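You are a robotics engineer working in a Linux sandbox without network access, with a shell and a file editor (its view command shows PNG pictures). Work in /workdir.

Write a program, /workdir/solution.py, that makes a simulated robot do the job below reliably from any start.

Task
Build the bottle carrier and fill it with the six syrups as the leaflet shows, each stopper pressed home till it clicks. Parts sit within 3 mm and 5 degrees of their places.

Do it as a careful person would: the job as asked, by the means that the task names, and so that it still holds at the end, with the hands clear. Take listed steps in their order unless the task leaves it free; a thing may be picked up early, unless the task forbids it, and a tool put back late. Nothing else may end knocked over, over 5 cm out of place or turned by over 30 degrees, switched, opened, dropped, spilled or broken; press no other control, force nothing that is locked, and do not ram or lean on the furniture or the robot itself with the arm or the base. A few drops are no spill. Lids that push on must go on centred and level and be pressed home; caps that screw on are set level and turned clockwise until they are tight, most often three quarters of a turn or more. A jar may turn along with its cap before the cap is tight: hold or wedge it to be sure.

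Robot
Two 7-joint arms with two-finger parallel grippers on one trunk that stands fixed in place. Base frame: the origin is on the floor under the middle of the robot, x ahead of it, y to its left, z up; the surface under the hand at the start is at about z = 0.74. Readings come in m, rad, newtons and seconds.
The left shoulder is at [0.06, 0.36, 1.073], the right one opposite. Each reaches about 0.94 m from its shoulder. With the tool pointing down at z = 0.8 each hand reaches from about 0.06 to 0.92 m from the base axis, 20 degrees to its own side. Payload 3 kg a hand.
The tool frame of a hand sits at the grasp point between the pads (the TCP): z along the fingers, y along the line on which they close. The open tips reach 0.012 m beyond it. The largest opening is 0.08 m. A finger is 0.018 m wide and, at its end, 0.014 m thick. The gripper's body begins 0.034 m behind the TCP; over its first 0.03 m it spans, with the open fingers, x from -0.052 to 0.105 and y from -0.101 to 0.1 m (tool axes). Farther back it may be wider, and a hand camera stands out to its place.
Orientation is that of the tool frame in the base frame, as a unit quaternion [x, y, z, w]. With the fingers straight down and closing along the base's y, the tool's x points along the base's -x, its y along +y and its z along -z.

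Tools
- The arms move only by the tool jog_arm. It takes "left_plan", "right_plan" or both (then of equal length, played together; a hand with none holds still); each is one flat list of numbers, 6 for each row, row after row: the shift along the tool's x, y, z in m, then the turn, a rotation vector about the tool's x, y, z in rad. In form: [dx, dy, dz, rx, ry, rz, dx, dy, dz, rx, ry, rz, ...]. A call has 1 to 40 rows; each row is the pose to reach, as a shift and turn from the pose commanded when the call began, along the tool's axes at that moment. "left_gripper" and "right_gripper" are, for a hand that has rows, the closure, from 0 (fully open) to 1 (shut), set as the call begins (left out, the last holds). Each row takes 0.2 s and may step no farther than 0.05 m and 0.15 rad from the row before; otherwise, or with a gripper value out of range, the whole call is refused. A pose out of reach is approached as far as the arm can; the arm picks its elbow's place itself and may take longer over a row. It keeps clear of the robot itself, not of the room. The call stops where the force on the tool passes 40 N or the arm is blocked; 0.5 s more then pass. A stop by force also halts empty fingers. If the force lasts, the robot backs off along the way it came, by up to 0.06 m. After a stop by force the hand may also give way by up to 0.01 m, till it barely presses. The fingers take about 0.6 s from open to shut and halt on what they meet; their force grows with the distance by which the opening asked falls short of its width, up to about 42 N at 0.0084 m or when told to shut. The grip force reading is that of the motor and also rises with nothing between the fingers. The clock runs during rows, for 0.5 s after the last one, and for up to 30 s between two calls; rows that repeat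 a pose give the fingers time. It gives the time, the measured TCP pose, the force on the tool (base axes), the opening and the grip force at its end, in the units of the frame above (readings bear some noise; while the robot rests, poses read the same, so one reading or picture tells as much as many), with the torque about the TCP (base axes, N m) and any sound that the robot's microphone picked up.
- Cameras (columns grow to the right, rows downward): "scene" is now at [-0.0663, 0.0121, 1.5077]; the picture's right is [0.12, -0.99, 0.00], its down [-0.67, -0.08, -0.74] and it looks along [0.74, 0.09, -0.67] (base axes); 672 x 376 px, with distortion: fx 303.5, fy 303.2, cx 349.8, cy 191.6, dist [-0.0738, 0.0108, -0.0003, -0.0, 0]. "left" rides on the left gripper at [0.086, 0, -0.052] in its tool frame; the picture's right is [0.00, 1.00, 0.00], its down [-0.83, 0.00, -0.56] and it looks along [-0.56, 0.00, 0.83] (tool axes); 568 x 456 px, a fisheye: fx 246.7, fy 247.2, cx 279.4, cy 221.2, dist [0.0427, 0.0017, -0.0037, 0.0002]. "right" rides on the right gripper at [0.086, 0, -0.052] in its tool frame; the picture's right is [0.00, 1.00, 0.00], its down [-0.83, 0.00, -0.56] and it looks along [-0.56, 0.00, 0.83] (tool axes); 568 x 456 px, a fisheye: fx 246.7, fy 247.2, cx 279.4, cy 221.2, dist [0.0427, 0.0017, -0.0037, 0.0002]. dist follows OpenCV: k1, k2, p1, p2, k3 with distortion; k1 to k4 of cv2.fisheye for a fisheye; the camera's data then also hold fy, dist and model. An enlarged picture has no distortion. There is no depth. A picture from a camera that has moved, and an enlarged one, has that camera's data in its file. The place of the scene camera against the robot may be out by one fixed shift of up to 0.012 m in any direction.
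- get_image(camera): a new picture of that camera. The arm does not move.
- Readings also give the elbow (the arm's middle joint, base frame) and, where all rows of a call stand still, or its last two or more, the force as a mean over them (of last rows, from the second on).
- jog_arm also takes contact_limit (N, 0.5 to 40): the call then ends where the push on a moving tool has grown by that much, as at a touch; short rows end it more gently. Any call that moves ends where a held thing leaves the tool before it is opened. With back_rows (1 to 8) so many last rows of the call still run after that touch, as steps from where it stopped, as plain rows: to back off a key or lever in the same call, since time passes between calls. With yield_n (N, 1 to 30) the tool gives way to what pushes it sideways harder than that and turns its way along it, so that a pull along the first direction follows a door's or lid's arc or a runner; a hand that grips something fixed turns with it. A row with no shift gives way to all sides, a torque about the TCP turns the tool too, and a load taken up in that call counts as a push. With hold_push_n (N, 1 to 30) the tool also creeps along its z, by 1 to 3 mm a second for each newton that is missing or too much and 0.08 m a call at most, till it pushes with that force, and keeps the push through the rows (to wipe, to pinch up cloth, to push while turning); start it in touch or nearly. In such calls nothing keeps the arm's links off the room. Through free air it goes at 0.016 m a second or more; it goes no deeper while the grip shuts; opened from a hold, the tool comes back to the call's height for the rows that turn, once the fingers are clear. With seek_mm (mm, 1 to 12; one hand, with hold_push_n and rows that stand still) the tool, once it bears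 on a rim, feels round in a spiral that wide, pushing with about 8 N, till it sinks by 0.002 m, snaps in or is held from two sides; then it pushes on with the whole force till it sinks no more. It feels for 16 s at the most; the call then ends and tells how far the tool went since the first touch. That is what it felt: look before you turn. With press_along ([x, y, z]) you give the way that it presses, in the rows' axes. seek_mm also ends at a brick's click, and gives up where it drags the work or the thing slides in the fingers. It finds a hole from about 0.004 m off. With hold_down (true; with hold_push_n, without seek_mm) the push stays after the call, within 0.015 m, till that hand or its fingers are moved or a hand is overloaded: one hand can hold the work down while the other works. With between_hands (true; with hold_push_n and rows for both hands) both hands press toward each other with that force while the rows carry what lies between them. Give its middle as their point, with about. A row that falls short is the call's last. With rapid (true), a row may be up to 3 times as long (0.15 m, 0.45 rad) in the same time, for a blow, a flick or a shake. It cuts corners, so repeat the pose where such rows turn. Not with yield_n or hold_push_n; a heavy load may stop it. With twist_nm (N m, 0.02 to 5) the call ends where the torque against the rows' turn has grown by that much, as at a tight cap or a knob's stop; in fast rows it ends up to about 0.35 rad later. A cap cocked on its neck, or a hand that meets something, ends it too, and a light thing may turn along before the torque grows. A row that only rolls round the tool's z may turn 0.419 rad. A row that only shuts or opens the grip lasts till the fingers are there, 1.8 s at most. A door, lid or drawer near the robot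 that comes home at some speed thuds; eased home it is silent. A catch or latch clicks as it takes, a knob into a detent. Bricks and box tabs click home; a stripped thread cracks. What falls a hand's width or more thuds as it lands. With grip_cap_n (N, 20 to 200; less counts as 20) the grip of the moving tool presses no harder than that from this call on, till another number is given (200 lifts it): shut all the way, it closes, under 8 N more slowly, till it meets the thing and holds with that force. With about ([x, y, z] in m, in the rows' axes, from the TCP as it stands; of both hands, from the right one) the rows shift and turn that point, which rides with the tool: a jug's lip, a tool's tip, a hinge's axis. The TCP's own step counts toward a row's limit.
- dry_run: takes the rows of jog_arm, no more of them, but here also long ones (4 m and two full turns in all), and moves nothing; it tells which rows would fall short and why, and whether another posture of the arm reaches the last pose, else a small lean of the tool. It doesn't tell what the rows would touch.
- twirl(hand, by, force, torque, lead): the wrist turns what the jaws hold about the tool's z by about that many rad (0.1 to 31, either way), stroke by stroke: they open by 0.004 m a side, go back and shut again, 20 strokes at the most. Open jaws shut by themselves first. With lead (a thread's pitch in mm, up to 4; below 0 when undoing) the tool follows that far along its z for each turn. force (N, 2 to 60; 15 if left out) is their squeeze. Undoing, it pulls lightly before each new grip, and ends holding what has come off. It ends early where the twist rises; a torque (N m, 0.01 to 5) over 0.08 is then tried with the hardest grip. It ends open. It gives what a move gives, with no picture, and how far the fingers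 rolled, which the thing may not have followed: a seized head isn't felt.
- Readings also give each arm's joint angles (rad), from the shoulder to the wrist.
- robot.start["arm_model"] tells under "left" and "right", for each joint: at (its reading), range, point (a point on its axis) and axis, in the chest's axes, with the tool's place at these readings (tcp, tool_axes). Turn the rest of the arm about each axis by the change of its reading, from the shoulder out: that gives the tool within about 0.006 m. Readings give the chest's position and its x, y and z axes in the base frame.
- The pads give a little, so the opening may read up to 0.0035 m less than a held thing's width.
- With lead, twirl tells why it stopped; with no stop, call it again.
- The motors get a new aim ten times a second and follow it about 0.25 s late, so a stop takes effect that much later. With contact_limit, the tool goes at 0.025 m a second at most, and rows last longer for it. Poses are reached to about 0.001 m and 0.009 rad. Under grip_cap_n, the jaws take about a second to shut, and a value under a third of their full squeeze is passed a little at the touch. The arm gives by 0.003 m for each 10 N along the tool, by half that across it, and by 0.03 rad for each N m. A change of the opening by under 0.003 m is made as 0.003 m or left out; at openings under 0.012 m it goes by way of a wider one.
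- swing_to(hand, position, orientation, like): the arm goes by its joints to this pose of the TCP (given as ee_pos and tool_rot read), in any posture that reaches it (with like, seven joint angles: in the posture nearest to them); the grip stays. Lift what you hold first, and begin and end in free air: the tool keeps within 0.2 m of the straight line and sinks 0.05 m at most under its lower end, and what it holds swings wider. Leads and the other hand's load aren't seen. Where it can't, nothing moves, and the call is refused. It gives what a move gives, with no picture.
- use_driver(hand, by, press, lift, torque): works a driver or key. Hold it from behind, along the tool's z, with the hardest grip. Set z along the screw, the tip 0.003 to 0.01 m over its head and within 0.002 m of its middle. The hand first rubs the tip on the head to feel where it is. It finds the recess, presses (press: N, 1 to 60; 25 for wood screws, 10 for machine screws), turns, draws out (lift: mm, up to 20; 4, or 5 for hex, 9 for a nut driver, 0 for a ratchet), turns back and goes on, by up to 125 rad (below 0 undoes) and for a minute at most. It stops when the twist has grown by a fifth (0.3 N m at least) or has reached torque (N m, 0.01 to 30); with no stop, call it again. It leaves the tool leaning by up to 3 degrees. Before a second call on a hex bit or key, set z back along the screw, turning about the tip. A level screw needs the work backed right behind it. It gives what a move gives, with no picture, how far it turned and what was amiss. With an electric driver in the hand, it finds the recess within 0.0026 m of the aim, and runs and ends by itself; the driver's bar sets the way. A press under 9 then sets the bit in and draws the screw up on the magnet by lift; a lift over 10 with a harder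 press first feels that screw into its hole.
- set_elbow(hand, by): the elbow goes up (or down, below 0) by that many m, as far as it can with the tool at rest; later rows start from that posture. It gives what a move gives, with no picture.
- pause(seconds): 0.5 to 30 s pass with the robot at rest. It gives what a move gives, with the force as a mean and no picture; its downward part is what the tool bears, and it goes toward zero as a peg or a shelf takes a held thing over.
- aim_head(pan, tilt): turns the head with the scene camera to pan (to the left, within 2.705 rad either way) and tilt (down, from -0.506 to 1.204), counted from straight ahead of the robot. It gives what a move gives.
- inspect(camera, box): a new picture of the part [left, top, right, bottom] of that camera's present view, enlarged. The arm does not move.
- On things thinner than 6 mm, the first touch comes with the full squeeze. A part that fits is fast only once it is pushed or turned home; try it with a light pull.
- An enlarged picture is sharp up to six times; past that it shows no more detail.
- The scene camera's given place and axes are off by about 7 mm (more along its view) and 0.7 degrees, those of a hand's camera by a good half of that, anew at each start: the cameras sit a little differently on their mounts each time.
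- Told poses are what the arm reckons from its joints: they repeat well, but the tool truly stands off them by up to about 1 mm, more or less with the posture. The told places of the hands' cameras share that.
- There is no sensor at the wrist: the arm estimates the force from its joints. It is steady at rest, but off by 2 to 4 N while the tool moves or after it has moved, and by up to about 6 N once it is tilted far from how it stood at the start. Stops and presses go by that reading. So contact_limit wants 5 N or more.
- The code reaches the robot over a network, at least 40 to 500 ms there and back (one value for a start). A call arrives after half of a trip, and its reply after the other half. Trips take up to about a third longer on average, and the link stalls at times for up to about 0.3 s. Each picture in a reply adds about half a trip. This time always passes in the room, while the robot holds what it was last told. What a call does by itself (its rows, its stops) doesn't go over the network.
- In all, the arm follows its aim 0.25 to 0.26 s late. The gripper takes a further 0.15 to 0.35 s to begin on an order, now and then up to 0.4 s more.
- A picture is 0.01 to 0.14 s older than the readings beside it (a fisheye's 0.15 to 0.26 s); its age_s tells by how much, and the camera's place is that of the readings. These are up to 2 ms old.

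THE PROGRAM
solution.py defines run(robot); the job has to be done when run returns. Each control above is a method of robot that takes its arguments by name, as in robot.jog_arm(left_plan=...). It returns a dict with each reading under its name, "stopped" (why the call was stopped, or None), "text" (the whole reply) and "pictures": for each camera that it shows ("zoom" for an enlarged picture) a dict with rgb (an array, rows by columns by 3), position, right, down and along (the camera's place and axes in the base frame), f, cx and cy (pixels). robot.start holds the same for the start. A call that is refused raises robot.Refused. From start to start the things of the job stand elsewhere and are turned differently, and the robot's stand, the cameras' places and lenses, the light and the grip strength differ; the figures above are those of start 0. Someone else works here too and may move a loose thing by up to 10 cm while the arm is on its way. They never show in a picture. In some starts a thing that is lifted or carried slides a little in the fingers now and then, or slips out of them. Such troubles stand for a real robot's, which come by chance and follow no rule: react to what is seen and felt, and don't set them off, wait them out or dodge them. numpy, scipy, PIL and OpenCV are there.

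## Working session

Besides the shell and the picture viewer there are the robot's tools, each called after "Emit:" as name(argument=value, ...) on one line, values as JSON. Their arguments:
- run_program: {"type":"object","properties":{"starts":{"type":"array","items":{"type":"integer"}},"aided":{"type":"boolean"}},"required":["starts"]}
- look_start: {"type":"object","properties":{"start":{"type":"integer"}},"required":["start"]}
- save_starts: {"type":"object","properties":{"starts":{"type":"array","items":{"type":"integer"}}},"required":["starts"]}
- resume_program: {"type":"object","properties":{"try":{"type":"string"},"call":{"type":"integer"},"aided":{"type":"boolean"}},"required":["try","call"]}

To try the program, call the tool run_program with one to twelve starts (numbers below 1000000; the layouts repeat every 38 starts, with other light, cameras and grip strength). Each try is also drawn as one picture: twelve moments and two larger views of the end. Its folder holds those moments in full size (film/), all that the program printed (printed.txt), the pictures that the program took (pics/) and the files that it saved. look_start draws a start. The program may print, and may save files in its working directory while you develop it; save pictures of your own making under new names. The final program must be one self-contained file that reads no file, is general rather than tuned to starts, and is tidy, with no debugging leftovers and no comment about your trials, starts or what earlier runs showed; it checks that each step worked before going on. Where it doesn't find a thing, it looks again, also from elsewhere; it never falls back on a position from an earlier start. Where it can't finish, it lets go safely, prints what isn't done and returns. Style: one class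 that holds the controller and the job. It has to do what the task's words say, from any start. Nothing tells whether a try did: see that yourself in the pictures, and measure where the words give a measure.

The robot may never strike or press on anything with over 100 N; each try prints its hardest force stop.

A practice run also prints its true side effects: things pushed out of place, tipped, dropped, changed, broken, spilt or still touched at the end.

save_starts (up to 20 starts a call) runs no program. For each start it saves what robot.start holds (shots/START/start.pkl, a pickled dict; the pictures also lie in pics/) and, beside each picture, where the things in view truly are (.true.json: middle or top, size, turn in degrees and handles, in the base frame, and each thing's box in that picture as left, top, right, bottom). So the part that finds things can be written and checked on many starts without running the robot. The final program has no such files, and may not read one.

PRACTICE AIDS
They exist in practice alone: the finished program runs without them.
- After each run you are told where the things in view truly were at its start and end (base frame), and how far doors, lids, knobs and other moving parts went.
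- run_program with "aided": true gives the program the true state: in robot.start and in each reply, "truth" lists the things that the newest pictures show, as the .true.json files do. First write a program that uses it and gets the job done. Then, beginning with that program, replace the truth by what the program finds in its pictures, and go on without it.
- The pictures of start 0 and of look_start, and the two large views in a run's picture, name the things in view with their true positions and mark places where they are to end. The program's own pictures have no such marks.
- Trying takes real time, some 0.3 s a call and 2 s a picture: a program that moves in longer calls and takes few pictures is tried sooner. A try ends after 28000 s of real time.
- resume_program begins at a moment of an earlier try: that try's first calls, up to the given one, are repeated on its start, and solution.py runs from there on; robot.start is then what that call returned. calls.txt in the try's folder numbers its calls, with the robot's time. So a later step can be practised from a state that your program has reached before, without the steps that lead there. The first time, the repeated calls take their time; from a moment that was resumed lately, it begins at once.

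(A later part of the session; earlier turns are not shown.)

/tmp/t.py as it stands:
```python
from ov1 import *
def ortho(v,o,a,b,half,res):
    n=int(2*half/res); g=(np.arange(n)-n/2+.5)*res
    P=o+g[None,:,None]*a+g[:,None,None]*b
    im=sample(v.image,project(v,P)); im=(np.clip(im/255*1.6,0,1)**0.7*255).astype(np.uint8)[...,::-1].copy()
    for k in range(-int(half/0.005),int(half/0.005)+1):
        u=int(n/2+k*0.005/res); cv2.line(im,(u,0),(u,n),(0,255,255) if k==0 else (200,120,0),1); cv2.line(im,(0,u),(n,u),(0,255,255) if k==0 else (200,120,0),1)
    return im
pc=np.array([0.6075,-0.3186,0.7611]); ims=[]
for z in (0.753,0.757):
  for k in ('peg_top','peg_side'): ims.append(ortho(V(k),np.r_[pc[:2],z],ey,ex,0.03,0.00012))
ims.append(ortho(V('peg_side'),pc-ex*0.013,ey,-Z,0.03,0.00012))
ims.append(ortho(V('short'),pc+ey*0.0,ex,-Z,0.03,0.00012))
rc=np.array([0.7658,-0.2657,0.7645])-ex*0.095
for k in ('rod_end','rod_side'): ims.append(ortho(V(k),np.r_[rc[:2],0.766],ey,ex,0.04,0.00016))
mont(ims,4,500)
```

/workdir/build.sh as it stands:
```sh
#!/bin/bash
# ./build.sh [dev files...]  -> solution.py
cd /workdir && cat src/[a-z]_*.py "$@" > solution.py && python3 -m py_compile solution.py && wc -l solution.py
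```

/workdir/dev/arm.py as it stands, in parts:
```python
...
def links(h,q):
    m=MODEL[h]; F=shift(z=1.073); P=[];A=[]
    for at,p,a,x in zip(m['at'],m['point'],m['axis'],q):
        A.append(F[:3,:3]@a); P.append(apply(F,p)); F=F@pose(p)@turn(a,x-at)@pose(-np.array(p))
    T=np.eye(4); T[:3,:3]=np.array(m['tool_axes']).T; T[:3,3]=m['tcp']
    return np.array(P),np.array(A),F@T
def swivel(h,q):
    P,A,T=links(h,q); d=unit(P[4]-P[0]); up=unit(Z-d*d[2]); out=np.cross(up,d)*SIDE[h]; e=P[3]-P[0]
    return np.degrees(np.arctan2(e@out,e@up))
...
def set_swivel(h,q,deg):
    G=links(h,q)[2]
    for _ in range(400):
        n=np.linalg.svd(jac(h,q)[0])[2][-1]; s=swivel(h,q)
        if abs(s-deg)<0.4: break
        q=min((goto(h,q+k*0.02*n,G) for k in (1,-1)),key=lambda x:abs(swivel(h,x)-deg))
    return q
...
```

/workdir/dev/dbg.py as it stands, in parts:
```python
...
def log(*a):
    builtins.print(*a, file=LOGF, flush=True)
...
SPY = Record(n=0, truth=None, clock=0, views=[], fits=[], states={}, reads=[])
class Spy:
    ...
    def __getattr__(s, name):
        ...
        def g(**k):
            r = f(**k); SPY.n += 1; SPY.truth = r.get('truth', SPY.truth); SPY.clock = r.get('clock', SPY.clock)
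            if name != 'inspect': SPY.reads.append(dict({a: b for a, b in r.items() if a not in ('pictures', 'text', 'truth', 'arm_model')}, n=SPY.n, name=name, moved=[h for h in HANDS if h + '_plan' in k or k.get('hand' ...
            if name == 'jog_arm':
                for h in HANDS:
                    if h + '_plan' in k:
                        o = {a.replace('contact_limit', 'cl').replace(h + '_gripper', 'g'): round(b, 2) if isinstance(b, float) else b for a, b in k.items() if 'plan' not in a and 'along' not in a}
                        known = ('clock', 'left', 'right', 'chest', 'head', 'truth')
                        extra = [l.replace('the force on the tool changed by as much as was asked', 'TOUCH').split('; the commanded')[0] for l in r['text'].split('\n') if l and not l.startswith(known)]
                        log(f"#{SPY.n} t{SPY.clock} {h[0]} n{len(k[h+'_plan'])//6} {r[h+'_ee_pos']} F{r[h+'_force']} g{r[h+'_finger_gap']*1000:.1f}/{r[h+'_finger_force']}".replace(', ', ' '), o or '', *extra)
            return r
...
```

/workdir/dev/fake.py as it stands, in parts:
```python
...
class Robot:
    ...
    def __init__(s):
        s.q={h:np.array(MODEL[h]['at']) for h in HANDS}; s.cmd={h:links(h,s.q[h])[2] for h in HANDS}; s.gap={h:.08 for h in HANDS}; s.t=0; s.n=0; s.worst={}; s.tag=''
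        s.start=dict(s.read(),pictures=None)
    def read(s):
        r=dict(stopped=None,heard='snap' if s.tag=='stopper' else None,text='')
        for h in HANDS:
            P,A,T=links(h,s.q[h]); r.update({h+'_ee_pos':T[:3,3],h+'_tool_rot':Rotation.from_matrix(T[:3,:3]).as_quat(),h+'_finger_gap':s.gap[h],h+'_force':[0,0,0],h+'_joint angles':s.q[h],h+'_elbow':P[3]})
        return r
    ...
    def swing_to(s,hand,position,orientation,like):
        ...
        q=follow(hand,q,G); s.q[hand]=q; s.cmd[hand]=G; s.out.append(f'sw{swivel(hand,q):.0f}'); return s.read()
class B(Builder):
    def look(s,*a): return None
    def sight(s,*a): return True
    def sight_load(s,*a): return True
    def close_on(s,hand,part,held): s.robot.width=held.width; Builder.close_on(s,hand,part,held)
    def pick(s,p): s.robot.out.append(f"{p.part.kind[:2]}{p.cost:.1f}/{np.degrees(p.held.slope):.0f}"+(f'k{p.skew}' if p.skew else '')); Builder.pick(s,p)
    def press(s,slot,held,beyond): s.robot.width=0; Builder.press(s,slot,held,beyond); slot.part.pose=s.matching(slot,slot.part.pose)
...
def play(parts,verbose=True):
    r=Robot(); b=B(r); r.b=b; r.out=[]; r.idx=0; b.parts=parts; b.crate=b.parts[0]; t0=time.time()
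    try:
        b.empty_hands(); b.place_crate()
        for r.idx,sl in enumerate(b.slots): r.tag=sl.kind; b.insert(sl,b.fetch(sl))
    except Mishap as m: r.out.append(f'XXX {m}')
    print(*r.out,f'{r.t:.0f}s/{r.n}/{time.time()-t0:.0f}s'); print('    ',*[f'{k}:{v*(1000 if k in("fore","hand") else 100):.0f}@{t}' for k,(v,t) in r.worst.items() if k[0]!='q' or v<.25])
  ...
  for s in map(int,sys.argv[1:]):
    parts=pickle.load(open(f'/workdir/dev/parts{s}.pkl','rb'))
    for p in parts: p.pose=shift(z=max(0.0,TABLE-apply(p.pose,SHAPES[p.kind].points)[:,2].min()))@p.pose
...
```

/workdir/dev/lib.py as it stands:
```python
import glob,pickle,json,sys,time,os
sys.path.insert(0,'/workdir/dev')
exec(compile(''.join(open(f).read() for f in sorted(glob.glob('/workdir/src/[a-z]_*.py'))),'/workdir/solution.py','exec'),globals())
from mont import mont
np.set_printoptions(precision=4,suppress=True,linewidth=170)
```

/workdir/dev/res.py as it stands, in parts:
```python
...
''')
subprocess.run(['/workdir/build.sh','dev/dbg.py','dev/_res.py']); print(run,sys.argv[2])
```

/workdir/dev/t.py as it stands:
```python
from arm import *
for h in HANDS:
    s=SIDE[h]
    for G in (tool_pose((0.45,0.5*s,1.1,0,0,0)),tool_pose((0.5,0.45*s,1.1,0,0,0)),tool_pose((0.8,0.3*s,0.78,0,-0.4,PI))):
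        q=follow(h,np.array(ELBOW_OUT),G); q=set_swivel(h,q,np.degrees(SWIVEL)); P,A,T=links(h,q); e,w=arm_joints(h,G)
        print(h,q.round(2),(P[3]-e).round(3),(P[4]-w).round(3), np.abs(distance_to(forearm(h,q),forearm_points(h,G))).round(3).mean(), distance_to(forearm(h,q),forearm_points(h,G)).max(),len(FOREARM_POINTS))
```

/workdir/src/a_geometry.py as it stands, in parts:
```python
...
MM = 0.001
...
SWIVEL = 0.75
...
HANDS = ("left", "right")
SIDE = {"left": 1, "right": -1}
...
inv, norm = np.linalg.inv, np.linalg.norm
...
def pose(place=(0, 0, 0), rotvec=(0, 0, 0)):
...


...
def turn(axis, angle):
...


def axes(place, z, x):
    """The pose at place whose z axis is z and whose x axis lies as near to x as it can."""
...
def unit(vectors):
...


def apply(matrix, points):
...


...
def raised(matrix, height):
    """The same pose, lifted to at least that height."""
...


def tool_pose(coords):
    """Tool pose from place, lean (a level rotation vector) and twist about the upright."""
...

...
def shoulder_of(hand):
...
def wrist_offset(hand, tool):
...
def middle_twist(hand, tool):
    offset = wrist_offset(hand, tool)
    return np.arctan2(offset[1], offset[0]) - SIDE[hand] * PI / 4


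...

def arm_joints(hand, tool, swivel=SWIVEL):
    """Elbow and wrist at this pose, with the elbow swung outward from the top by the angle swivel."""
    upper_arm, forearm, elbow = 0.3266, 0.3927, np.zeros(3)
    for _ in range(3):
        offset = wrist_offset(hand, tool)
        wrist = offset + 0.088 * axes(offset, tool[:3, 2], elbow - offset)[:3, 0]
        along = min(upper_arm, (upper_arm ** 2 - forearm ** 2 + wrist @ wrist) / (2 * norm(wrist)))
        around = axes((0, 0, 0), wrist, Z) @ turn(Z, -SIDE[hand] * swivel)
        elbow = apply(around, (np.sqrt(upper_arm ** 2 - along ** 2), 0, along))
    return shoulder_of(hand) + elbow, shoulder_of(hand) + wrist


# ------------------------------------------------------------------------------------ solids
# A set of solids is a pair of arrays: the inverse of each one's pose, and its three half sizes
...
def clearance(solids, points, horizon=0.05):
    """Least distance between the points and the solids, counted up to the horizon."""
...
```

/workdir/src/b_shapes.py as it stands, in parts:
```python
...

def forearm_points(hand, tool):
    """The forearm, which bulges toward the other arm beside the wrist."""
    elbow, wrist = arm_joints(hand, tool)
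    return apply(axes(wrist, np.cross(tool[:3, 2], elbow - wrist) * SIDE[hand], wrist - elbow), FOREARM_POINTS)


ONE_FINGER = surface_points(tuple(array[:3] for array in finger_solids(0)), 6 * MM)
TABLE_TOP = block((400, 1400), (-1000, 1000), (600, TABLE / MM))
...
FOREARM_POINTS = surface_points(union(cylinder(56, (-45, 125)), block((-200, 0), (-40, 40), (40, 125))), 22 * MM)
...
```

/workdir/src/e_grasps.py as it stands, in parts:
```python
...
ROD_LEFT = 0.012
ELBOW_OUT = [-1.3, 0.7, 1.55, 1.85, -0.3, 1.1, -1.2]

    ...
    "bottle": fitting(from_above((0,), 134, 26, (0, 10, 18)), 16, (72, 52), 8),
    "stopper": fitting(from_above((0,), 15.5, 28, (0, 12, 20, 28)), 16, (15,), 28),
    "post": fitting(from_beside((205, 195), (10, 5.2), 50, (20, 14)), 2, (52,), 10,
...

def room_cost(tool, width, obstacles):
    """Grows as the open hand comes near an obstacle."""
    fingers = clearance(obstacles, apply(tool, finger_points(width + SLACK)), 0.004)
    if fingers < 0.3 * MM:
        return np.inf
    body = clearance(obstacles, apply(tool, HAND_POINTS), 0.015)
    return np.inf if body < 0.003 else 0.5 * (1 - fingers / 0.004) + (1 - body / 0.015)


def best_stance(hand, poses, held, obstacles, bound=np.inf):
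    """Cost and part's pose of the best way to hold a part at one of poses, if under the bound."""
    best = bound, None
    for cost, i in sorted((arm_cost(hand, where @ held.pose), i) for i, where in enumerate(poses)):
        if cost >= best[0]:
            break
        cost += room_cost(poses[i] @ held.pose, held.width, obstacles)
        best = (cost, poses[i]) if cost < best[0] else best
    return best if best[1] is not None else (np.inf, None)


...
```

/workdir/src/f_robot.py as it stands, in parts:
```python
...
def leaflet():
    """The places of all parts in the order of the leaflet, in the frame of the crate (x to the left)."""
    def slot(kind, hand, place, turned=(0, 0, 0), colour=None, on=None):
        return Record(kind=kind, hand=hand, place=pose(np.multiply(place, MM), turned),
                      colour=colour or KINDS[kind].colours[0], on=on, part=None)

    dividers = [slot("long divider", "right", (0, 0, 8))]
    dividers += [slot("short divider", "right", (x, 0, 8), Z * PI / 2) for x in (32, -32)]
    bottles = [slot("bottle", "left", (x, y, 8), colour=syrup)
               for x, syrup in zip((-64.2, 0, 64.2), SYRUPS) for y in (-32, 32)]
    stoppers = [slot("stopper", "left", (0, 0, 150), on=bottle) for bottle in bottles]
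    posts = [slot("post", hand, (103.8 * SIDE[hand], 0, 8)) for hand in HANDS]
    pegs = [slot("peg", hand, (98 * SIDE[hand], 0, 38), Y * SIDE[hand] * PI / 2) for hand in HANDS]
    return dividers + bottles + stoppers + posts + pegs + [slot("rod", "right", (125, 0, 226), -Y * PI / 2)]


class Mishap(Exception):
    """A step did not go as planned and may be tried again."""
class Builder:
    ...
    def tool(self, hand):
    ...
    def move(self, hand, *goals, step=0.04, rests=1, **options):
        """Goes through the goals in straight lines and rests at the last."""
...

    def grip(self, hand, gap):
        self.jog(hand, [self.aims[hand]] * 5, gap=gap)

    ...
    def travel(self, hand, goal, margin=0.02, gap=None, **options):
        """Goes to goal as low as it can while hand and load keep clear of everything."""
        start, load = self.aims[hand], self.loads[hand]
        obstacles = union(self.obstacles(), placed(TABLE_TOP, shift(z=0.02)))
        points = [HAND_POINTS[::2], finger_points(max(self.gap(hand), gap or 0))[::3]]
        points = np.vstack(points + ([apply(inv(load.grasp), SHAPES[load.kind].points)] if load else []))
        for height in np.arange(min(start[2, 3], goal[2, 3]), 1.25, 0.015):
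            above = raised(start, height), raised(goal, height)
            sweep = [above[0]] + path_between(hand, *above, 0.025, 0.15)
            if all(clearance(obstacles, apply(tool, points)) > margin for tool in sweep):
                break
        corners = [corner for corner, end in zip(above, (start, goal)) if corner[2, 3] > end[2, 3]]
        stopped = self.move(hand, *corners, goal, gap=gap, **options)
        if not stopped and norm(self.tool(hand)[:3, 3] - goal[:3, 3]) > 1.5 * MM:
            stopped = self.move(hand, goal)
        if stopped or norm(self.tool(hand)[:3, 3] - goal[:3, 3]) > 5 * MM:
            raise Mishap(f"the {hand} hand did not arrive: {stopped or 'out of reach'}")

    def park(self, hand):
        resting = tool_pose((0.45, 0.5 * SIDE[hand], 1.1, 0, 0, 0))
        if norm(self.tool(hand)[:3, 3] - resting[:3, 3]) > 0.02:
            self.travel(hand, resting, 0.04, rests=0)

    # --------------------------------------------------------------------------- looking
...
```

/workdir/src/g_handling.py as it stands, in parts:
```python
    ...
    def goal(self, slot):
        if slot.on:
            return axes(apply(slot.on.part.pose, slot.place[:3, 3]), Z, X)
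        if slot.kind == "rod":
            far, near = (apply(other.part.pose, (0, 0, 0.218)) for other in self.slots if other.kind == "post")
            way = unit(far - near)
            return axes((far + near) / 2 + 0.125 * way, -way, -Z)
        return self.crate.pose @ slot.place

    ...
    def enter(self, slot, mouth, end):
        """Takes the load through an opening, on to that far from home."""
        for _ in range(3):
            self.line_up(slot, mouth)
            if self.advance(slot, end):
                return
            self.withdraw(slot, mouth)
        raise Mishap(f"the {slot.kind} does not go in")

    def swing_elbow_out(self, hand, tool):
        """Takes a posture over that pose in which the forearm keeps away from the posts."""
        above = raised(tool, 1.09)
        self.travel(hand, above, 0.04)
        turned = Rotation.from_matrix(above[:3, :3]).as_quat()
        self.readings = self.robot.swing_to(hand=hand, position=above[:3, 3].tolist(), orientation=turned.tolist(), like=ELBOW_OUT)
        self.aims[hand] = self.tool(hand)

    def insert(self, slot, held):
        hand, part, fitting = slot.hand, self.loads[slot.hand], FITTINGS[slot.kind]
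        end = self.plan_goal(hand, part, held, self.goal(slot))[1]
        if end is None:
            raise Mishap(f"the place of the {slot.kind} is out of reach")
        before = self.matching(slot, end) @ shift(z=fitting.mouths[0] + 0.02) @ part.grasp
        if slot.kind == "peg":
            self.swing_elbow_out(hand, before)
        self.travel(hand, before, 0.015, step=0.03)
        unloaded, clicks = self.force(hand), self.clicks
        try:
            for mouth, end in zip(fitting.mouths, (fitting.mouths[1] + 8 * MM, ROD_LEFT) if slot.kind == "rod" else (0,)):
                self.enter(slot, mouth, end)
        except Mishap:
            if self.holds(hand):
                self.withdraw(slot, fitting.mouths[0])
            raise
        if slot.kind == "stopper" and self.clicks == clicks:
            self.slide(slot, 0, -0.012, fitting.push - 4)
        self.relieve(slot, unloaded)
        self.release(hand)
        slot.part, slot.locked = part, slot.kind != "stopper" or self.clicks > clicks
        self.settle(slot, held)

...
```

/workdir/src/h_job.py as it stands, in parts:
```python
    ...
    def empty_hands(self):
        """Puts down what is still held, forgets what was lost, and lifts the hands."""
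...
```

```bash
cd /workdir && cat > dev/sub.py <<'EOF'
def sub(f,a,b,n=1):
    f='/workdir/'+(f if '/' in f else [x for x in __import__('glob').glob('src/*.py',root_dir='/workdir') if x.startswith('src/'+f)][0])
    s=open(f).read(); assert s.count(a)>=1,(f,a); assert n!=1 or s.count(a)==1,('many',f,a); open(f,'w').write(s.replace(a,b))
EOF
cat > /tmp/p.py <<'EOF'
import sys; sys.path.insert(0,'/workdir/dev')
from sub import sub
sub('a','    for _ in range(3):\n        offset = wrist_offset(hand, tool)\n','    offset = wrist_offset(hand, tool)\n    for _ in range(5):\n')
sub('b','np.cross(tool[:3, 2], elbow - wrist) * SIDE[hand]','np.cross(elbow - wrist, tool[:3, 2]) * SIDE[hand]')
sub('e','ELBOW_OUT = [-1.3, 0.7, 1.55, 1.85, -0.3, 1.1, -1.2]','ELBOW_OUT = [-1.7, 0.73, 1.9, 2.2, -0.66, 1.27, 0.3]')
sub('e','(0, 12, 20, 28))','(0, 12, 20, 28, 36, 44))')
sub('e','''def room_cost(tool, width, obstacles):
    """Grows as the open hand comes near an obstacle."""''','''def room_cost(hand, tool, width, obstacles):
    """Grows as the open hand or the forearm comes near an obstacle."""''')
sub('e','''    return np.inf if body < 0.003 else 0.5 * (1 - fingers / 0.004) + (1 - body / 0.015)
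''','''    if body < 0.003:
        return np.inf
    forearm = clearance(obstacles, forearm_points(hand, tool), 0.04)
    return np.inf if forearm < 0.005 else 0.5 * (1 - fingers / 0.004) + (1 - body / 0.015) + 1.5 * (1 - forearm / 0.04)
''')
sub('e','room_cost(poses[i] @','room_cost(hand, poses[i] @')
sub('f','''        corners = [corner for corner, end in zip(above, (start, goal)) if corner[2, 3] > end[2, 3]]
        stopped = self.move(hand, *corners, goal, gap=gap, **options)
''','''        stopped = self.move(hand, *above[above[0][2, 3] == start[2, 3]:], gap=gap, rests=0, **options)
        if not stopped:
            self.mind_elbow(hand, above[1])
            stopped = self.move(hand, goal, **options)
''')
sub('f','''    def park(self, hand):
        resting = tool_pose((0.45, 0.5 * SIDE[hand], 1.1, 0, 0, 0))
        if norm(self.tool(hand)[:3, 3] - resting[:3, 3]) > 0.02:
            self.travel(hand, resting, 0.04, rests=0)
''','''    def mind_elbow(self, hand, tool):
        """Keeps the elbow swung outward, so that the forearm is where the plans expect it."""
        elbow, wanted = np.array(self.readings[hand + "_elbow"]), arm_joints(hand, tool)[0]
        if norm(elbow - wanted) < 0.03:
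            return
        if norm(elbow - wanted) < norm(elbow - arm_joints(hand, tool, -0.5 * SWIVEL)[0]):
            self.readings = self.robot.set_elbow(hand=hand, by=float(wanted[2] - elbow[2]))
        else:
            above = raised(tool, 1.09)
            self.move(hand, above, rests=0)
            turned = Rotation.from_matrix(above[:3, :3]).as_quat()
            self.readings = self.robot.swing_to(hand=hand, position=above[:3, 3].tolist(), orientation=turned.tolist(), like=ELBOW_OUT)
        self.aims[hand] = self.tool(hand)

    def park(self, hand):
        resting = tool_pose((0.52, 0.48 * SIDE[hand], 1.1, 0, 0, 0))
        if norm(self.tool(hand)[:3, 3] - resting[:3, 3]) > 0.02:
            self.travel(hand, resting, 0.04)
''')
sub('f','''if all(clearance(obstacles, apply(tool, points)) > margin for tool in sweep):''','''if all(clearance(obstacles, np.vstack([apply(tool, points), forearm_points(hand, tool)[::3]])) > margin for tool in sweep):''')
s=open('/workdir/src/g_handling.py').read(); i=s.index('    def swing_elbow_out'); j=s.index('    def insert(')
open('/workdir/src/g_handling.py','w').write(s[:i]+s[j:])
sub('g','''        if slot.kind == "peg":
            self.swing_elbow_out(hand, before)
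''','')
sub('dev/fake.py','''class B(''','''    def set_elbow(s,hand,by):
        G=s.cmd[hand]; z=links(hand,s.q[hand])[0][3][2]+by; sg=np.sign(swivel(hand,s.q[hand]))
        sw=min(np.arange(0,2,.02),key=lambda a:abs(arm_joints(hand,G,sg*a)[0][2]-z)); s.q[hand]=set_swivel(hand,s.q[hand],sg*np.degrees(sw)); s.t+=2; s.n+=1; s.ne+=1; return s.read()
class B(''')
sub('dev/fake.py',"s.n=0; s.worst","s.n=0; s.ne=0; s.worst")
sub('dev/fake.py',"{r.n}/","{r.n}/e{r.ne}/")
sub('dev/fake.py',"b.empty_hands(); ","b.empty_hands(); b.park('left'); b.park('right'); r.worst={}; ")
EOF
python3 /tmp/p.py; python3 dev/t.py; (python3 dev/fake.py 0 2 3 6 > /tmp/o1 2>&1 & python3 dev/fake.py 8 10 15 19 > /tmp/o2 2>&1; wait); cat /tmp/o1 /tmp/o2
```

```text
left [-2.37  0.78  2.21  2.4  -0.62  1.33  0.18] [ 0.001 -0.001  0.001] [ 0.001  0.009 -0.   ] 0.010282608695652175 0.04169919058600388 460
left [-2.09  0.73  2.1   2.3  -0.64  1.33  0.32] [ 0.001 -0.     0.   ] [ 0.002  0.009 -0.   ] 0.010473913043478262 0.04190161482752719 460
left [-0.6   1.15  0.82  1.54 -1.39  0.6  -2.29] [ 0.001  0.001 -0.004] [0.013 0.016 0.006] 0.01551521739130435 0.055883849144570105 460
right [-2.37  0.78  2.21  2.4  -0.62  1.33  0.18] [0.    0.001 0.001] [ 0.001 -0.009  0.   ] 0.010299999999999998 0.04176036456477518 460
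right [-2.09  0.73  2.1   2.3  -0.64  1.33  0.32] [ 0.001 -0.     0.   ] [ 0.002 -0.009  0.   ] 0.010491304347826087 0.04196388844568828 460
right [-0.6   1.15  0.82  1.54 -1.39  0.6  -2.29] [ 0.001 -0.001 -0.004] [ 0.013 -0.016  0.006] 0.015534782608695652 0.0559797449370114 460
0 Traceback (most recent call last):
  File "/workdir/dev/fake.py", line 58, in <module>
    print(s,end=' '); play(parts)
                      ~~~~^^^^^^^
  File "/workdir/dev/fake.py", line 50, in play
    b.empty_hands(); b.park('left'); b.park('right'); r.worst={}; b.place_crate()
                     ~~~~~~^^^^^^^^
  File "/workdir/solution.py", line 953, in park
    self.park(OTHER[hand])
    ~~~~~~~~~^^^^^^^^^^^^^
  File "/workdir/solution.py", line 927, in travel
    views = [self.look(hand, apply(tool, finger * (1, side, 1)), 6) for side in (1, -1)]
                               ^^^^^^^^^^^^^^^^^^^^^^^^^^^^^^^^^^^^^
TypeError: slice indices must be integers or None or have an __index__ method
8 Traceback (most recent call last):
  File "/workdir/dev/fake.py", line 58, in <module>
    print(s,end=' '); play(parts)
                      ~~~~^^^^^^^
  File "/workdir/dev/fake.py", line 50, in play
    b.empty_hands(); b.park('left'); b.park('right'); r.worst={}; b.place_crate()
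                     ~~~~~~^^^^^^^^
  File "/workdir/solution.py", line 953, in park
    self.park(OTHER[hand])
    ~~~~~~~~~^^^^^^^^^^^^^
  File "/workdir/solution.py", line 927, in travel
    views = [self.look(hand, apply(tool, finger * (1, side, 1)), 6) for side in (1, -1)]
                               ^^^^^^^^^^^^^^^^^^^^^^^^^^^^^^^^^^^^^
TypeError: slice indices must be integers or None or have an __index__ method
```

```bash
cd /workdir && cat > /tmp/p.py <<'EOF'
import sys; sys.path.insert(0,'/workdir/dev')
from sub import sub
sub('dev/lib.py',"exec(compile(''.join(open(f).read() for f in sorted(glob.glob('/workdir/src/[a-z]_*.py'))),'/workdir/solution.py','exec'),globals())",
"_src=''.join(open(f).read() for f in sorted(glob.glob('/workdir/src/[a-z]_*.py'))); open('/tmp/all.py','w').write(_src); exec(compile(_src,'/tmp/all.py','exec'),globals())")
s=open('/workdir/src/a_geometry.py').read(); i=s.index('def arm_joints'); j=s.index('# ------------------------------------------------------------------------------------ solids')
open('/workdir/src/a_geometry.py','w').write(s[:i]+'''def arm_posture(hand, tool, swivel=SWIVEL):
    """Place of the elbow and pose of the wrist, with the elbow swung outward from the top by swivel."""
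    upper_arm, forearm = 0.3266, 0.3927
    offset = back = -wrist_offset(hand, tool)
    for _ in range(4):
        wrist = 0.088 * axes(offset, tool[:3, 2], back)[:3, 0] - offset
        along = min(upper_arm, (upper_arm ** 2 - forearm ** 2 + wrist @ wrist) / (2 * norm(wrist)))
        out = (axes(wrist, wrist, Z) @ turn(Z, -SIDE[hand] * swivel))[:3, 0]
        elbow = along * unit(wrist) + np.sqrt(upper_arm ** 2 - along ** 2) * out
        back = elbow + 0.1 * out - wrist
    inward = np.cross(back, tool[:3, 2]) * SIDE[hand]
    return shoulder_of(hand) + elbow, axes(shoulder_of(hand) + wrist, inward, -back)


'''+s[j:])
s=open('/workdir/src/b_shapes.py').read(); i=s.index('def forearm_points'); j=s.index('ONE_FINGER =')
open('/workdir/src/b_shapes.py','w').write(s[:i]+'''def forearm_points(hand, tool):
    return apply(arm_posture(hand, tool)[1], FOREARM_POINTS)


'''+s[j:])
sub('f','arm_joints','arm_posture',0); sub('dev/fake.py','arm_joints','arm_posture',0)
sub('f','*above[above[0][2, 3] == start[2, 3]:]','*above[int(height <= start[2, 3]):]')
sub('dev/t.py','e,w=arm_joints(h,G)','e,w=arm_posture(h,G); w=w[:3,3]')
EOF
python3 /tmp/p.py; python3 dev/t.py; (python3 dev/fake.py 0 2 3 6 > /tmp/o1 2>&1 & sleep 1; python3 dev/fake.py 8 10 15 19 > /tmp/o2 2>&1; wait); cat /tmp/o1 /tmp/o2
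```

```text
left [-2.37  0.78  2.21  2.4  -0.62  1.33  0.18] [ 0. -0.  0.] [ 0.     0.002 -0.   ] 0.00497608695652174 0.013691074071874438 460
left [-2.09  0.73  2.1   2.3  -0.64  1.33  0.32] [ 0.  0. -0.] [ 0.001  0.002 -0.   ] 0.004828260869565218 0.012542900465537512 460
left [-0.6   1.15  0.82  1.54 -1.39  0.6  -2.29] [-0.    -0.     0.001] [-0.001 -0.001 -0.001] 0.0033130434782608696 0.0035674231211080404 460
right [-2.37  0.78  2.21  2.4  -0.62  1.33  0.18] [0. 0. 0.] [ 0.    -0.002  0.   ] 0.004993478260869566 0.013753640298435255 460
right [-2.09  0.73  2.1   2.3  -0.64  1.33  0.32] [ 0. -0. -0.] [ 0.001 -0.002  0.   ] 0.004847826086956522 0.012606128871615028 460
right [-0.6   1.15  0.82  1.54 -1.39  0.6  -2.29] [-0.     0.     0.001] [-0.001  0.001 -0.   ] 0.0033021739130434783 0.0036112566465075907 460
0 sw49 sw49 cr0.0/90 lo0.7/78 sh0.6/78 sh0.8/68 bo0.0/90 bo0.1/90 bo0.0/90 bo0.0/90 bo0.0/90 bo0.3/80 st0.0/90 st0.0/90 st0.0/90 st0.0/90 st0.3/78 st1.0/62 po3.1/0 sw49 po1.2/14 pe3.2/0 pe2.0/27 ro0.1/16 773s/351/e20/18s
     q2:-20@post15 fore:42@stopper14 hand:6@peg18 sw-:-22@post15 sw+:-107@post15
2 sw49 sw49 cr0.0/90 lo0.5/78 sh0.4/78 sh0.6/78 bo0.0/90 bo0.1/90 bo0.0/90 bo0.0/90 bo0.0/90 bo0.3/80 st0.0/90 st0.0/90 st0.0/90 st0.0/90 st0.3/78 st1.0/62 po3.0/0 sw49 po6.3/0 sw49 pe3.1/0 pe2.0/27 ro0.1/16 836s/381/e28/19s
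     q2:-28@post16 fore:42@stopper14 hand:5@peg18 sw-:-24@post15 sw+:-115@post16
3 sw49 sw49 cr0.0/90 lo0.4/78 sh0.4/78 sh0.4/78 bo0.0/90 bo0.1/90 bo0.0/90 bo0.0/90 bo0.0/90 bo0.3/80 st0.0/90 st0.0/90 st0.0/90 st0.0/90 st0.3/78 st1.1/62 po3.0/0 sw49 po1.6/20 pe3.3/0 pe2.0/27 ro0.1/16 779s/354/e23/19s
     q2:-20@post15 fore:47@stopper11 hand:6@peg18 sw-:-26@post15 sw+:-107@post15
6 sw49 sw49 cr0.0/90 lo0.7/78 sw49 sh0.4/78 sh1.2/68 bo0.3/80 bo0.5/80 bo0.0/90 bo0.0/90 bo0.0/90 bo0.5/80 st0.3/78 st0.0/90 st0.0/90 st0.3/78 st0.8/70 st1.9/54 po3.3/-12 sw49 po8.4/-12k-0.1 sw49 pe3.1/0 pe2.0/27 ro0.3/16 838s/380/e26/20s
     q2:-27@post15 fore:42@stopper12 hand:6@peg18 sw-:-19@long divider0 sw+:-112@post16
8 sw49 sw49 cr0.0/90 lo0.4/78 sh0.4/78 sh0.4/78 bo0.0/90 bo0.2/90 bo0.0/90 bo0.0/90 bo0.0/90 bo0.3/80 st0.0/90 st0.0/90 st0.0/90 st0.0/90 st0.3/78 st1.1/62 po3.0/0 sw49 po1.3/14 pe3.1/0 pe2.0/27 ro0.1/16 767s/350/e21/18s
     q2:-19@post15 fore:54@stopper14 hand:5@peg18 sw-:-25@post15 sw+:-107@post15
10 sw49 sw49 cr0.0/90 lo0.6/78 sh0.4/78 sh1.1/68 bo0.3/80 bo0.5/80 bo0.0/90 bo0.0/90 bo0.0/90 bo0.4/80 st0.3/78 st0.0/90 st0.3/78 st0.3/78 st0.9/62 st2.2/54 po3.3/-12 sw49 po7.4/0 sw49 pe3.3/0 pe2.0/27 ro0.1/16 824s/378/e26/19s
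     q2:-29@post15 fore:54@peg17 hand:6@peg18 sw-:-16@post15 sw+:-112@post15
15 sw49 sw49 cr0.1/90 lo0.4/78 sh0.4/78 sh0.4/78 bo0.0/90 bo0.0/90 bo0.0/90 bo0.0/90 bo0.0/90 bo0.0/90 st0.0/90 st0.0/90 st0.0/90 st0.0/90 st0.3/78 st1.1/62 po3.0/0 sw49 po6.5/0 sw49 pe3.2/0 pe2.0/27 ro0.1/16 824s/379/e27/20s
     q2:-30@post16 fore:63@stopper12 hand:6@peg18 sw-:-27@post15 sw+:-117@post16
19 sw49 sw49 cr0.0/90 lo0.4/78 sh0.4/78 sh0.5/78 bo0.0/90 bo0.1/90 bo0.0/90 bo0.0/90 bo0.0/90 bo0.3/80 st0.0/90 st0.0/90 st0.0/90 st0.0/90 st0.3/78 st0.9/62 po3.0/0 sw49 po6.2/0 sw49 pe3.3/0 pe2.1/27 ro0.1/16 834s/382/e29/20s
     q2:-24@post15 fore:39@stopper14 hand:7@peg17 sw-:-24@post15 sw+:-110@post15
```

```bash
cd /workdir && cat > /tmp/p.py <<'EOF'
import sys; sys.path.insert(0,'/workdir/dev')
from sub import sub
sub('f','''(103.8 * SIDE[hand], 0, 8)) for hand in HANDS]''','''(103.8 * SIDE[hand], 0, 8)) for hand in ("right", "left")]''')
sub('g','''far, near = (apply''','''near, far = (apply''')
sub('f','''        stopped = self.move(hand, *above[int(height <= start[2, 3]):], gap=gap, rests=0, **options)
        if not stopped:
            self.mind_elbow(hand, above[1])
            stopped = self.move(hand, goal, **options)
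        if not stopped and norm(self.tool(hand)[:3, 3] - goal[:3, 3]) > 1.5 * MM:
            stopped = self.move(hand, goal)
        if stopped or norm(self.tool(hand)[:3, 3] - goal[:3, 3]) > 5 * MM:
            raise Mishap(f"the {hand} hand did not arrive: {stopped or 'out of reach'}")
''','''        legs = np.array_split(sweep, 1 + int(norm(goal[:3, 2] - start[:3, 2]) / 0.7))
        for i, leg in enumerate(legs):
            self.go(hand, *[above[0]] * (i == 0 and bool(height > start[2, 3])), leg[-1], gap=gap, rests=0, **options)
            self.mind_elbow(hand, leg[-1])
        self.go(hand, goal, **options)
        if norm(self.tool(hand)[:3, 3] - goal[:3, 3]) > 1.5 * MM:
            self.go(hand, goal)
        if norm(self.tool(hand)[:3, 3] - goal[:3, 3]) > 5 * MM:
            raise Mishap(f"the {hand} hand does not reach its goal")
''')
sub('f','''    def grip(self, hand, gap):''','''    def go(self, hand, *goals, **options):
        """A move through free air, which nothing should stop."""
        if stopped := self.move(hand, *goals, **options):
            raise Mishap(f"the {hand} hand was stopped: {stopped}")

    def grip(self, hand, gap):''')
sub('dev/dbg.py','''            if name == 'jog_arm':''','''            if name in ('set_elbow', 'swing_to'):
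                h = k['hand']; T = pose(r[h+'_ee_pos'], Rotation.from_quat(r[h+'_tool_rot']).as_rotvec())
                sw = min(np.arange(-2, 2.4, .02), key=lambda a: norm(arm_posture(h, T, a)[0] - r[h+'_elbow']))
                log(f"#{SPY.n} t{SPY.clock} {h[0]} {name} {k.get('by', 0):.3f} -> swivel {np.degrees(sw):.0f} {r[h+'_ee_pos']} q{r[h+'_joint angles']}", r['stopped'] or '', *[l for l in r['text'].split('\\n') if l and not l.startswith(('clock', 'left', 'right', 'chest', 'head', 'truth'))])
            if name == 'jog_arm':''')
EOF
python3 /tmp/p.py; (python3 dev/fake.py 0 2 3 6 > /tmp/o1 2>&1 & sleep 1; python3 dev/fake.py 8 10 15 19 > /tmp/o2 2>&1; wait); cat /tmp/o1 /tmp/o2 | sed 's/.*st[0-9.]*\/[0-9]* //'; ./build.sh dev/dbg.py
```

```text
po1.2/14 po3.1/0 sw74 pe3.2/0 pe2.0/27 ro0.1/16 795s/368/e29/21s
     q2:18@post16 fore:42@stopper14 hand:6@peg18 sw-:-5@post16 sw+:-86@post16
po6.0/0 sw47 po3.3/0 sw75 pe3.1/0 pe2.0/27 ro0.1/16 859s/401/e36/20s
     q2:22@post16 fore:42@stopper14 hand:5@peg18 sw-:-7@post15 sw+:-83@post16
po1.6/20 po3.0/0 sw75 pe3.3/0 pe2.0/27 ro0.1/16 802s/371/e32/18s
     q2:19@post16 fore:47@stopper11 hand:6@peg18 sw-:-7@post16 sw+:-85@post16
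po6.3/-12 sw45 po5.4/-12k-0.1 sw79 pe3.1/0 pe2.0/27 ro0.3/16 858s/398/e33/18s
     fore:42@stopper12 hand:6@peg18 sw-:-19@long divider0 sw+:-77@post16
po1.3/14 po3.0/0 sw76 pe3.1/0 pe2.0/27 ro0.1/16 790s/367/e30/21s
     q2:23@post16 fore:54@stopper14 hand:5@peg18 sw-:-4@post16 sw+:-83@post16
po6.3/-12 sw45 po4.4/0 pe3.3/0 pe2.0/27 ro0.1/16 853s/397/e34/19s
     q2:24@stopper14 fore:55@stopper12 hand:6@peg18 sw-:2@post15 sw+:-74@post15
po6.0/0 sw49 sw44 po3.5/0 sw77 pe3.2/0 pe2.0/27 ro0.1/16 848s/399/e35/19s
     q2:21@post16 fore:63@stopper12 hand:6@peg18 sw-:-17@post15 sw+:-84@post16
po6.0/0 sw47 po3.2/0 sw75 pe3.3/0 pe2.1/27 ro0.1/16 856s/400/e36/19s
     fore:39@stopper14 hand:7@peg17 sw-:-7@post15 sw+:-78@post16
1487 solution.py
```

Emit:
run_program(starts=[0,2,6])

```text
start 0: the program ran to its end; ended at 1047 s after 617 calls; force stops 0; side effects: carrier stopper is still touched; picture: runs/014_start0/film.png
truly, at the start (base frame, m): carrier crate middle [0.8, 0.142, 0.77], turned 68.0 degrees; handle post middle [0.77, -0.184, 0.762], turned 0.0 degrees; locking peg middle [0.61, -0.169, 0.761], turned -90.0 degrees; short divider middle [0.662, -0.041, 0.78], turned 0.0 degrees; handle post middle [0.797, -0.29, 0.762], turned 167.0 degrees; locking peg middle [0.611, -0.254, 0.761], turned -90.0 degrees; short divider middle [0.818, -0.041, 0.78], turned 0.0 degrees; long divider middle [0.77, -0.081, 0.78], turned 0.0 degrees; handle rod middle [0.77, -0.122, 0.764], turned 0.0 degrees; raspberry syrup bottle middle [0.62, 0.555, 0.826], turned -90.0 degrees; raspberry syrup bottle middle [0.8, 0.555, 0.826], turned -90.0 degrees; quince syrup bottle middle [0.71, 0.555, 0.826], turned -90.0 degrees; quince syrup bottle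 middle [0.71, 0.46, 0.826], turned -90.0 degrees; mint syrup bottle middle [0.8, 0.46, 0.826], turned -90.0 degrees; mint syrup bottle middle [0.62, 0.46, 0.826], turned -90.0 degrees; cork stopper middle [0.615, 0.385, 0.758], turned -90.0 degrees
truly, at the end (base frame, m): carrier crate middle [0.649, 0.147, 0.77], turned 89.0 degrees; handle post middle [0.77, -0.184, 0.762], turned 0.0 degrees; locking peg middle [0.61, -0.169, 0.761], turned -90.0 degrees; short divider middle [0.649, 0.178, 0.784], turned 3.0 degrees; handle post middle [0.797, -0.29, 0.762], turned 167.0 degrees; locking peg middle [0.611, -0.254, 0.761], turned -90.0 degrees; short divider middle [0.649, 0.114, 0.784], turned -4.0 degrees; long divider middle [0.649, 0.146, 0.784], turned 89.0 degrees; handle rod middle [0.77, -0.122, 0.764], turned 0.0 degrees; raspberry syrup bottle middle [0.68, 0.211, 0.83], turned -141.0 degrees; raspberry syrup bottle middle [0.618, 0.211, 0.83], turned -157.0 degrees; quince syrup bottle middle [0.616, 0.146, 0.83], turned -134.0 degrees; quince syrup bottle middle [0.68, 0.143, 0.83], turned -117.0 degrees; mint syrup bottle middle [0.616, 0.083, 0.83], turned -112.0 degrees; mint syrup bottle middle [0.506, 0.481, 1.003], turned -75.0 degrees; cork stopper middle [0.519, 0.48, 1.084], turned -52.0 degrees
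Trouble: the stopper is not in its place. @287
Trouble: the place of the stopper is not where it was. @329
Trouble: the place of the stopper is not where it was. @376
Trouble: the place of the stopper is not where it was. @423
Trouble: the place of the stopper is not where it was. @472
Trouble: the place of the stopper is not where it was. @520
Trouble: the place of the stopper is not where it was. @568
Trouble: the place of the stopper is not where it was. @615
Not done: the stopper is not fitted. @617
Not done: the stopper is not fitted. @617
Not done: the stopper is not fitted. @617
Not done: the stopper is not fitted. @617
Not done: the stopper is not fitted. @617
Not done: the stopper is not fitted. @617
Not done: the post is not fitted. @617
Not done: the post is not fitted. @617
Not done: the peg is not fitted. @617
Not done: the peg is not fitted. @617
Not done: the rod is not fitted. @617

start 2: the program ran to its end; ended at 1277 s after 743 calls; force stops 0; side effects: carrier stopper is still touched; picture: runs/014_start2/film.png
truly, at the start (base frame, m): carrier crate middle [0.712, 0.157, 0.77], turned -158.0 degrees; handle post middle [0.768, -0.198, 0.762], turned 3.0 degrees; locking peg middle [0.608, -0.19, 0.761], turned -87.0 degrees; short divider middle [0.654, -0.06, 0.78], turned 3.0 degrees; handle post middle [0.779, -0.327, 0.758], turned -19.0 degrees; locking peg middle [0.612, -0.275, 0.761], turned -87.0 degrees; short divider middle [0.81, -0.052, 0.78], turned 3.0 degrees; long divider middle [0.763, -0.095, 0.78], turned 3.0 degrees; handle rod middle [0.765, -0.135, 0.764], turned 3.0 degrees; raspberry syrup bottle middle [0.623, 0.54, 0.826], turned -93.0 degrees; raspberry syrup bottle middle [0.803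, 0.531, 0.826], turned -93.0 degrees; quince syrup bottle middle [0.713, 0.535, 0.826], turned -93.0 degrees; quince syrup bottle middle [0.709, 0.44, 0.826], turned -93.0 degrees; mint syrup bottle middle [0.799, 0.436, 0.826], turned -93.0 degrees; mint syrup bottle middle [0.619, 0.445, 0.826], turned -93.0 degrees; cork stopper middle [0.611, 0.37, 0.758], turned -93.0 degrees
truly, at the end (base frame, m): carrier crate middle [0.648, 0.124, 0.77], turned 88.0 degrees; handle post middle [0.768, -0.198, 0.762], turned 3.0 degrees; locking peg middle [0.608, -0.19, 0.761], turned -87.0 degrees; short divider middle [0.649, 0.155, 0.784], turned 0.0 degrees; handle post middle [0.779, -0.328, 0.758], turned -19.0 degrees; locking peg middle [0.612, -0.275, 0.761], turned -87.0 degrees; short divider middle [0.647, 0.092, 0.784], turned -1.0 degrees; long divider middle [0.648, 0.123, 0.784], turned 88.0 degrees; handle rod middle [0.765, -0.135, 0.764], turned 3.0 degrees; raspberry syrup bottle middle [0.683, 0.187, 0.83], turned -138.0 degrees; raspberry syrup bottle middle [0.518, 0.482, 1.006], turned -2.0 degrees; quince syrup bottle middle [0.68, 0.123, 0.83], turned -137.0 degrees; quince syrup bottle middle [0.617, 0.125, 0.83], turned -115.0 degrees; mint syrup bottle middle [0.614, 0.06, 0.83], turned -93.0 degrees; mint syrup bottle middle [0.678, 0.059, 0.83], turned -71.0 degrees; cork stopper middle [0.678, 0.059, 0.913], turned -93.0 degrees
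Trouble: the stopper is not in its place. @401
Trouble: the place of the stopper is not where it was. @446
Trouble: the place of the stopper is not where it was. @499
Trouble: the place of the stopper is not where it was. @547
Trouble: the place of the stopper is not where it was. @596
Trouble: the place of the stopper is not where it was. @643
Trouble: the place of the stopper is not where it was. @690
Trouble: the place of the stopper is not where it was. @741
Not done: the stopper is not fitted. @743
Not done: the post is not fitted. @743
Not done: the post is not fitted. @743
Not done: the peg is not fitted. @743
Not done: the peg is not fitted. @743
Not done: the rod is not fitted. @743

start 6: the program ran to its end; ended at 1187 s after 710 calls; force stops 0; side effects: carrier stopper is still touched; picture: runs/014_start6/film.png
truly, at the start (base frame, m): carrier crate middle [0.763, 0.066, 0.77], turned -148.0 degrees; handle post middle [0.817, -0.271, 0.762], turned -3.0 degrees; locking peg middle [0.658, -0.247, 0.761], turned -93.0 degrees; short divider middle [0.718, -0.122, 0.78], turned -3.0 degrees; handle post middle [0.865, -0.401, 0.758], turned -7.0 degrees; locking peg middle [0.653, -0.331, 0.761], turned -93.0 degrees; short divider middle [0.873, -0.131, 0.78], turned -3.0 degrees; long divider middle [0.823, -0.168, 0.78], turned -3.0 degrees; handle rod middle [0.821, -0.209, 0.764], turned -3.0 degrees; raspberry syrup bottle middle [0.662, 0.457, 0.826], turned -92.0 degrees; raspberry syrup bottle middle [0.842, 0.452, 0.826], turned -92.0 degrees; quince syrup bottle middle [0.752, 0.454, 0.826], turned -92.0 degrees; quince syrup bottle middle [0.749, 0.36, 0.826], turned -92.0 degrees; mint syrup bottle middle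 [0.839, 0.357, 0.826], turned -92.0 degrees; mint syrup bottle middle [0.659, 0.362, 0.826], turned -92.0 degrees; cork stopper middle [0.651, 0.288, 0.758], turned -92.0 degrees
truly, at the end (base frame, m): carrier crate middle [0.687, 0.058, 0.77], turned -90.0 degrees; handle post middle [0.817, -0.271, 0.762], turned -3.0 degrees; locking peg middle [0.658, -0.247, 0.761], turned -93.0 degrees; short divider middle [0.687, 0.089, 0.784], turned 6.0 degrees; handle post middle [0.865, -0.401, 0.758], turned -7.0 degrees; locking peg middle [0.653, -0.332, 0.761], turned -93.0 degrees; short divider middle [0.687, 0.026, 0.784], turned 0.0 degrees; long divider middle [0.687, 0.057, 0.784], turned 91.0 degrees; handle rod middle [0.821, -0.209, 0.764], turned -3.0 degrees; raspberry syrup bottle middle [0.717, 0.124, 0.83], turned -141.0 degrees; raspberry syrup bottle middle [0.653, 0.117, 0.83], turned -157.0 degrees; quince syrup bottle middle [0.719, 0.057, 0.83], turned -137.0 degrees; quince syrup bottle middle [0.508, 0.481, 1.002], turned -121.0 degrees; mint syrup bottle middle [0.656, -0.007, 0.83], turned -70.0 degrees; mint syrup bottle middle [0.719, -0.006, 0.83], turned -115.0 degrees; cork stopper middle [0.719, -0.006, 0.913], turned -92.0 degrees
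Trouble: the stopper is not in its place. @370
Trouble: the place of the stopper is not where it was. @412
Trouble: the place of the stopper is not where it was. @464
Trouble: the place of the stopper is not where it was. @512
Trouble: the place of the stopper is not where it was. @559
Trouble: the place of the stopper is not where it was. @607
Trouble: the place of the stopper is not where it was. @661
Trouble: the place of the stopper is not where it was. @708
Not done: the stopper is not fitted. @710
Not done: the stopper is not fitted. @710
Not done: the stopper is not fitted. @710
Not done: the post is not fitted. @710
Not done: the post is not fitted. @710
Not done: the peg is not fitted. @710
Not done: the peg is not fitted. @710
Not done: the rod is not fitted. @710
```

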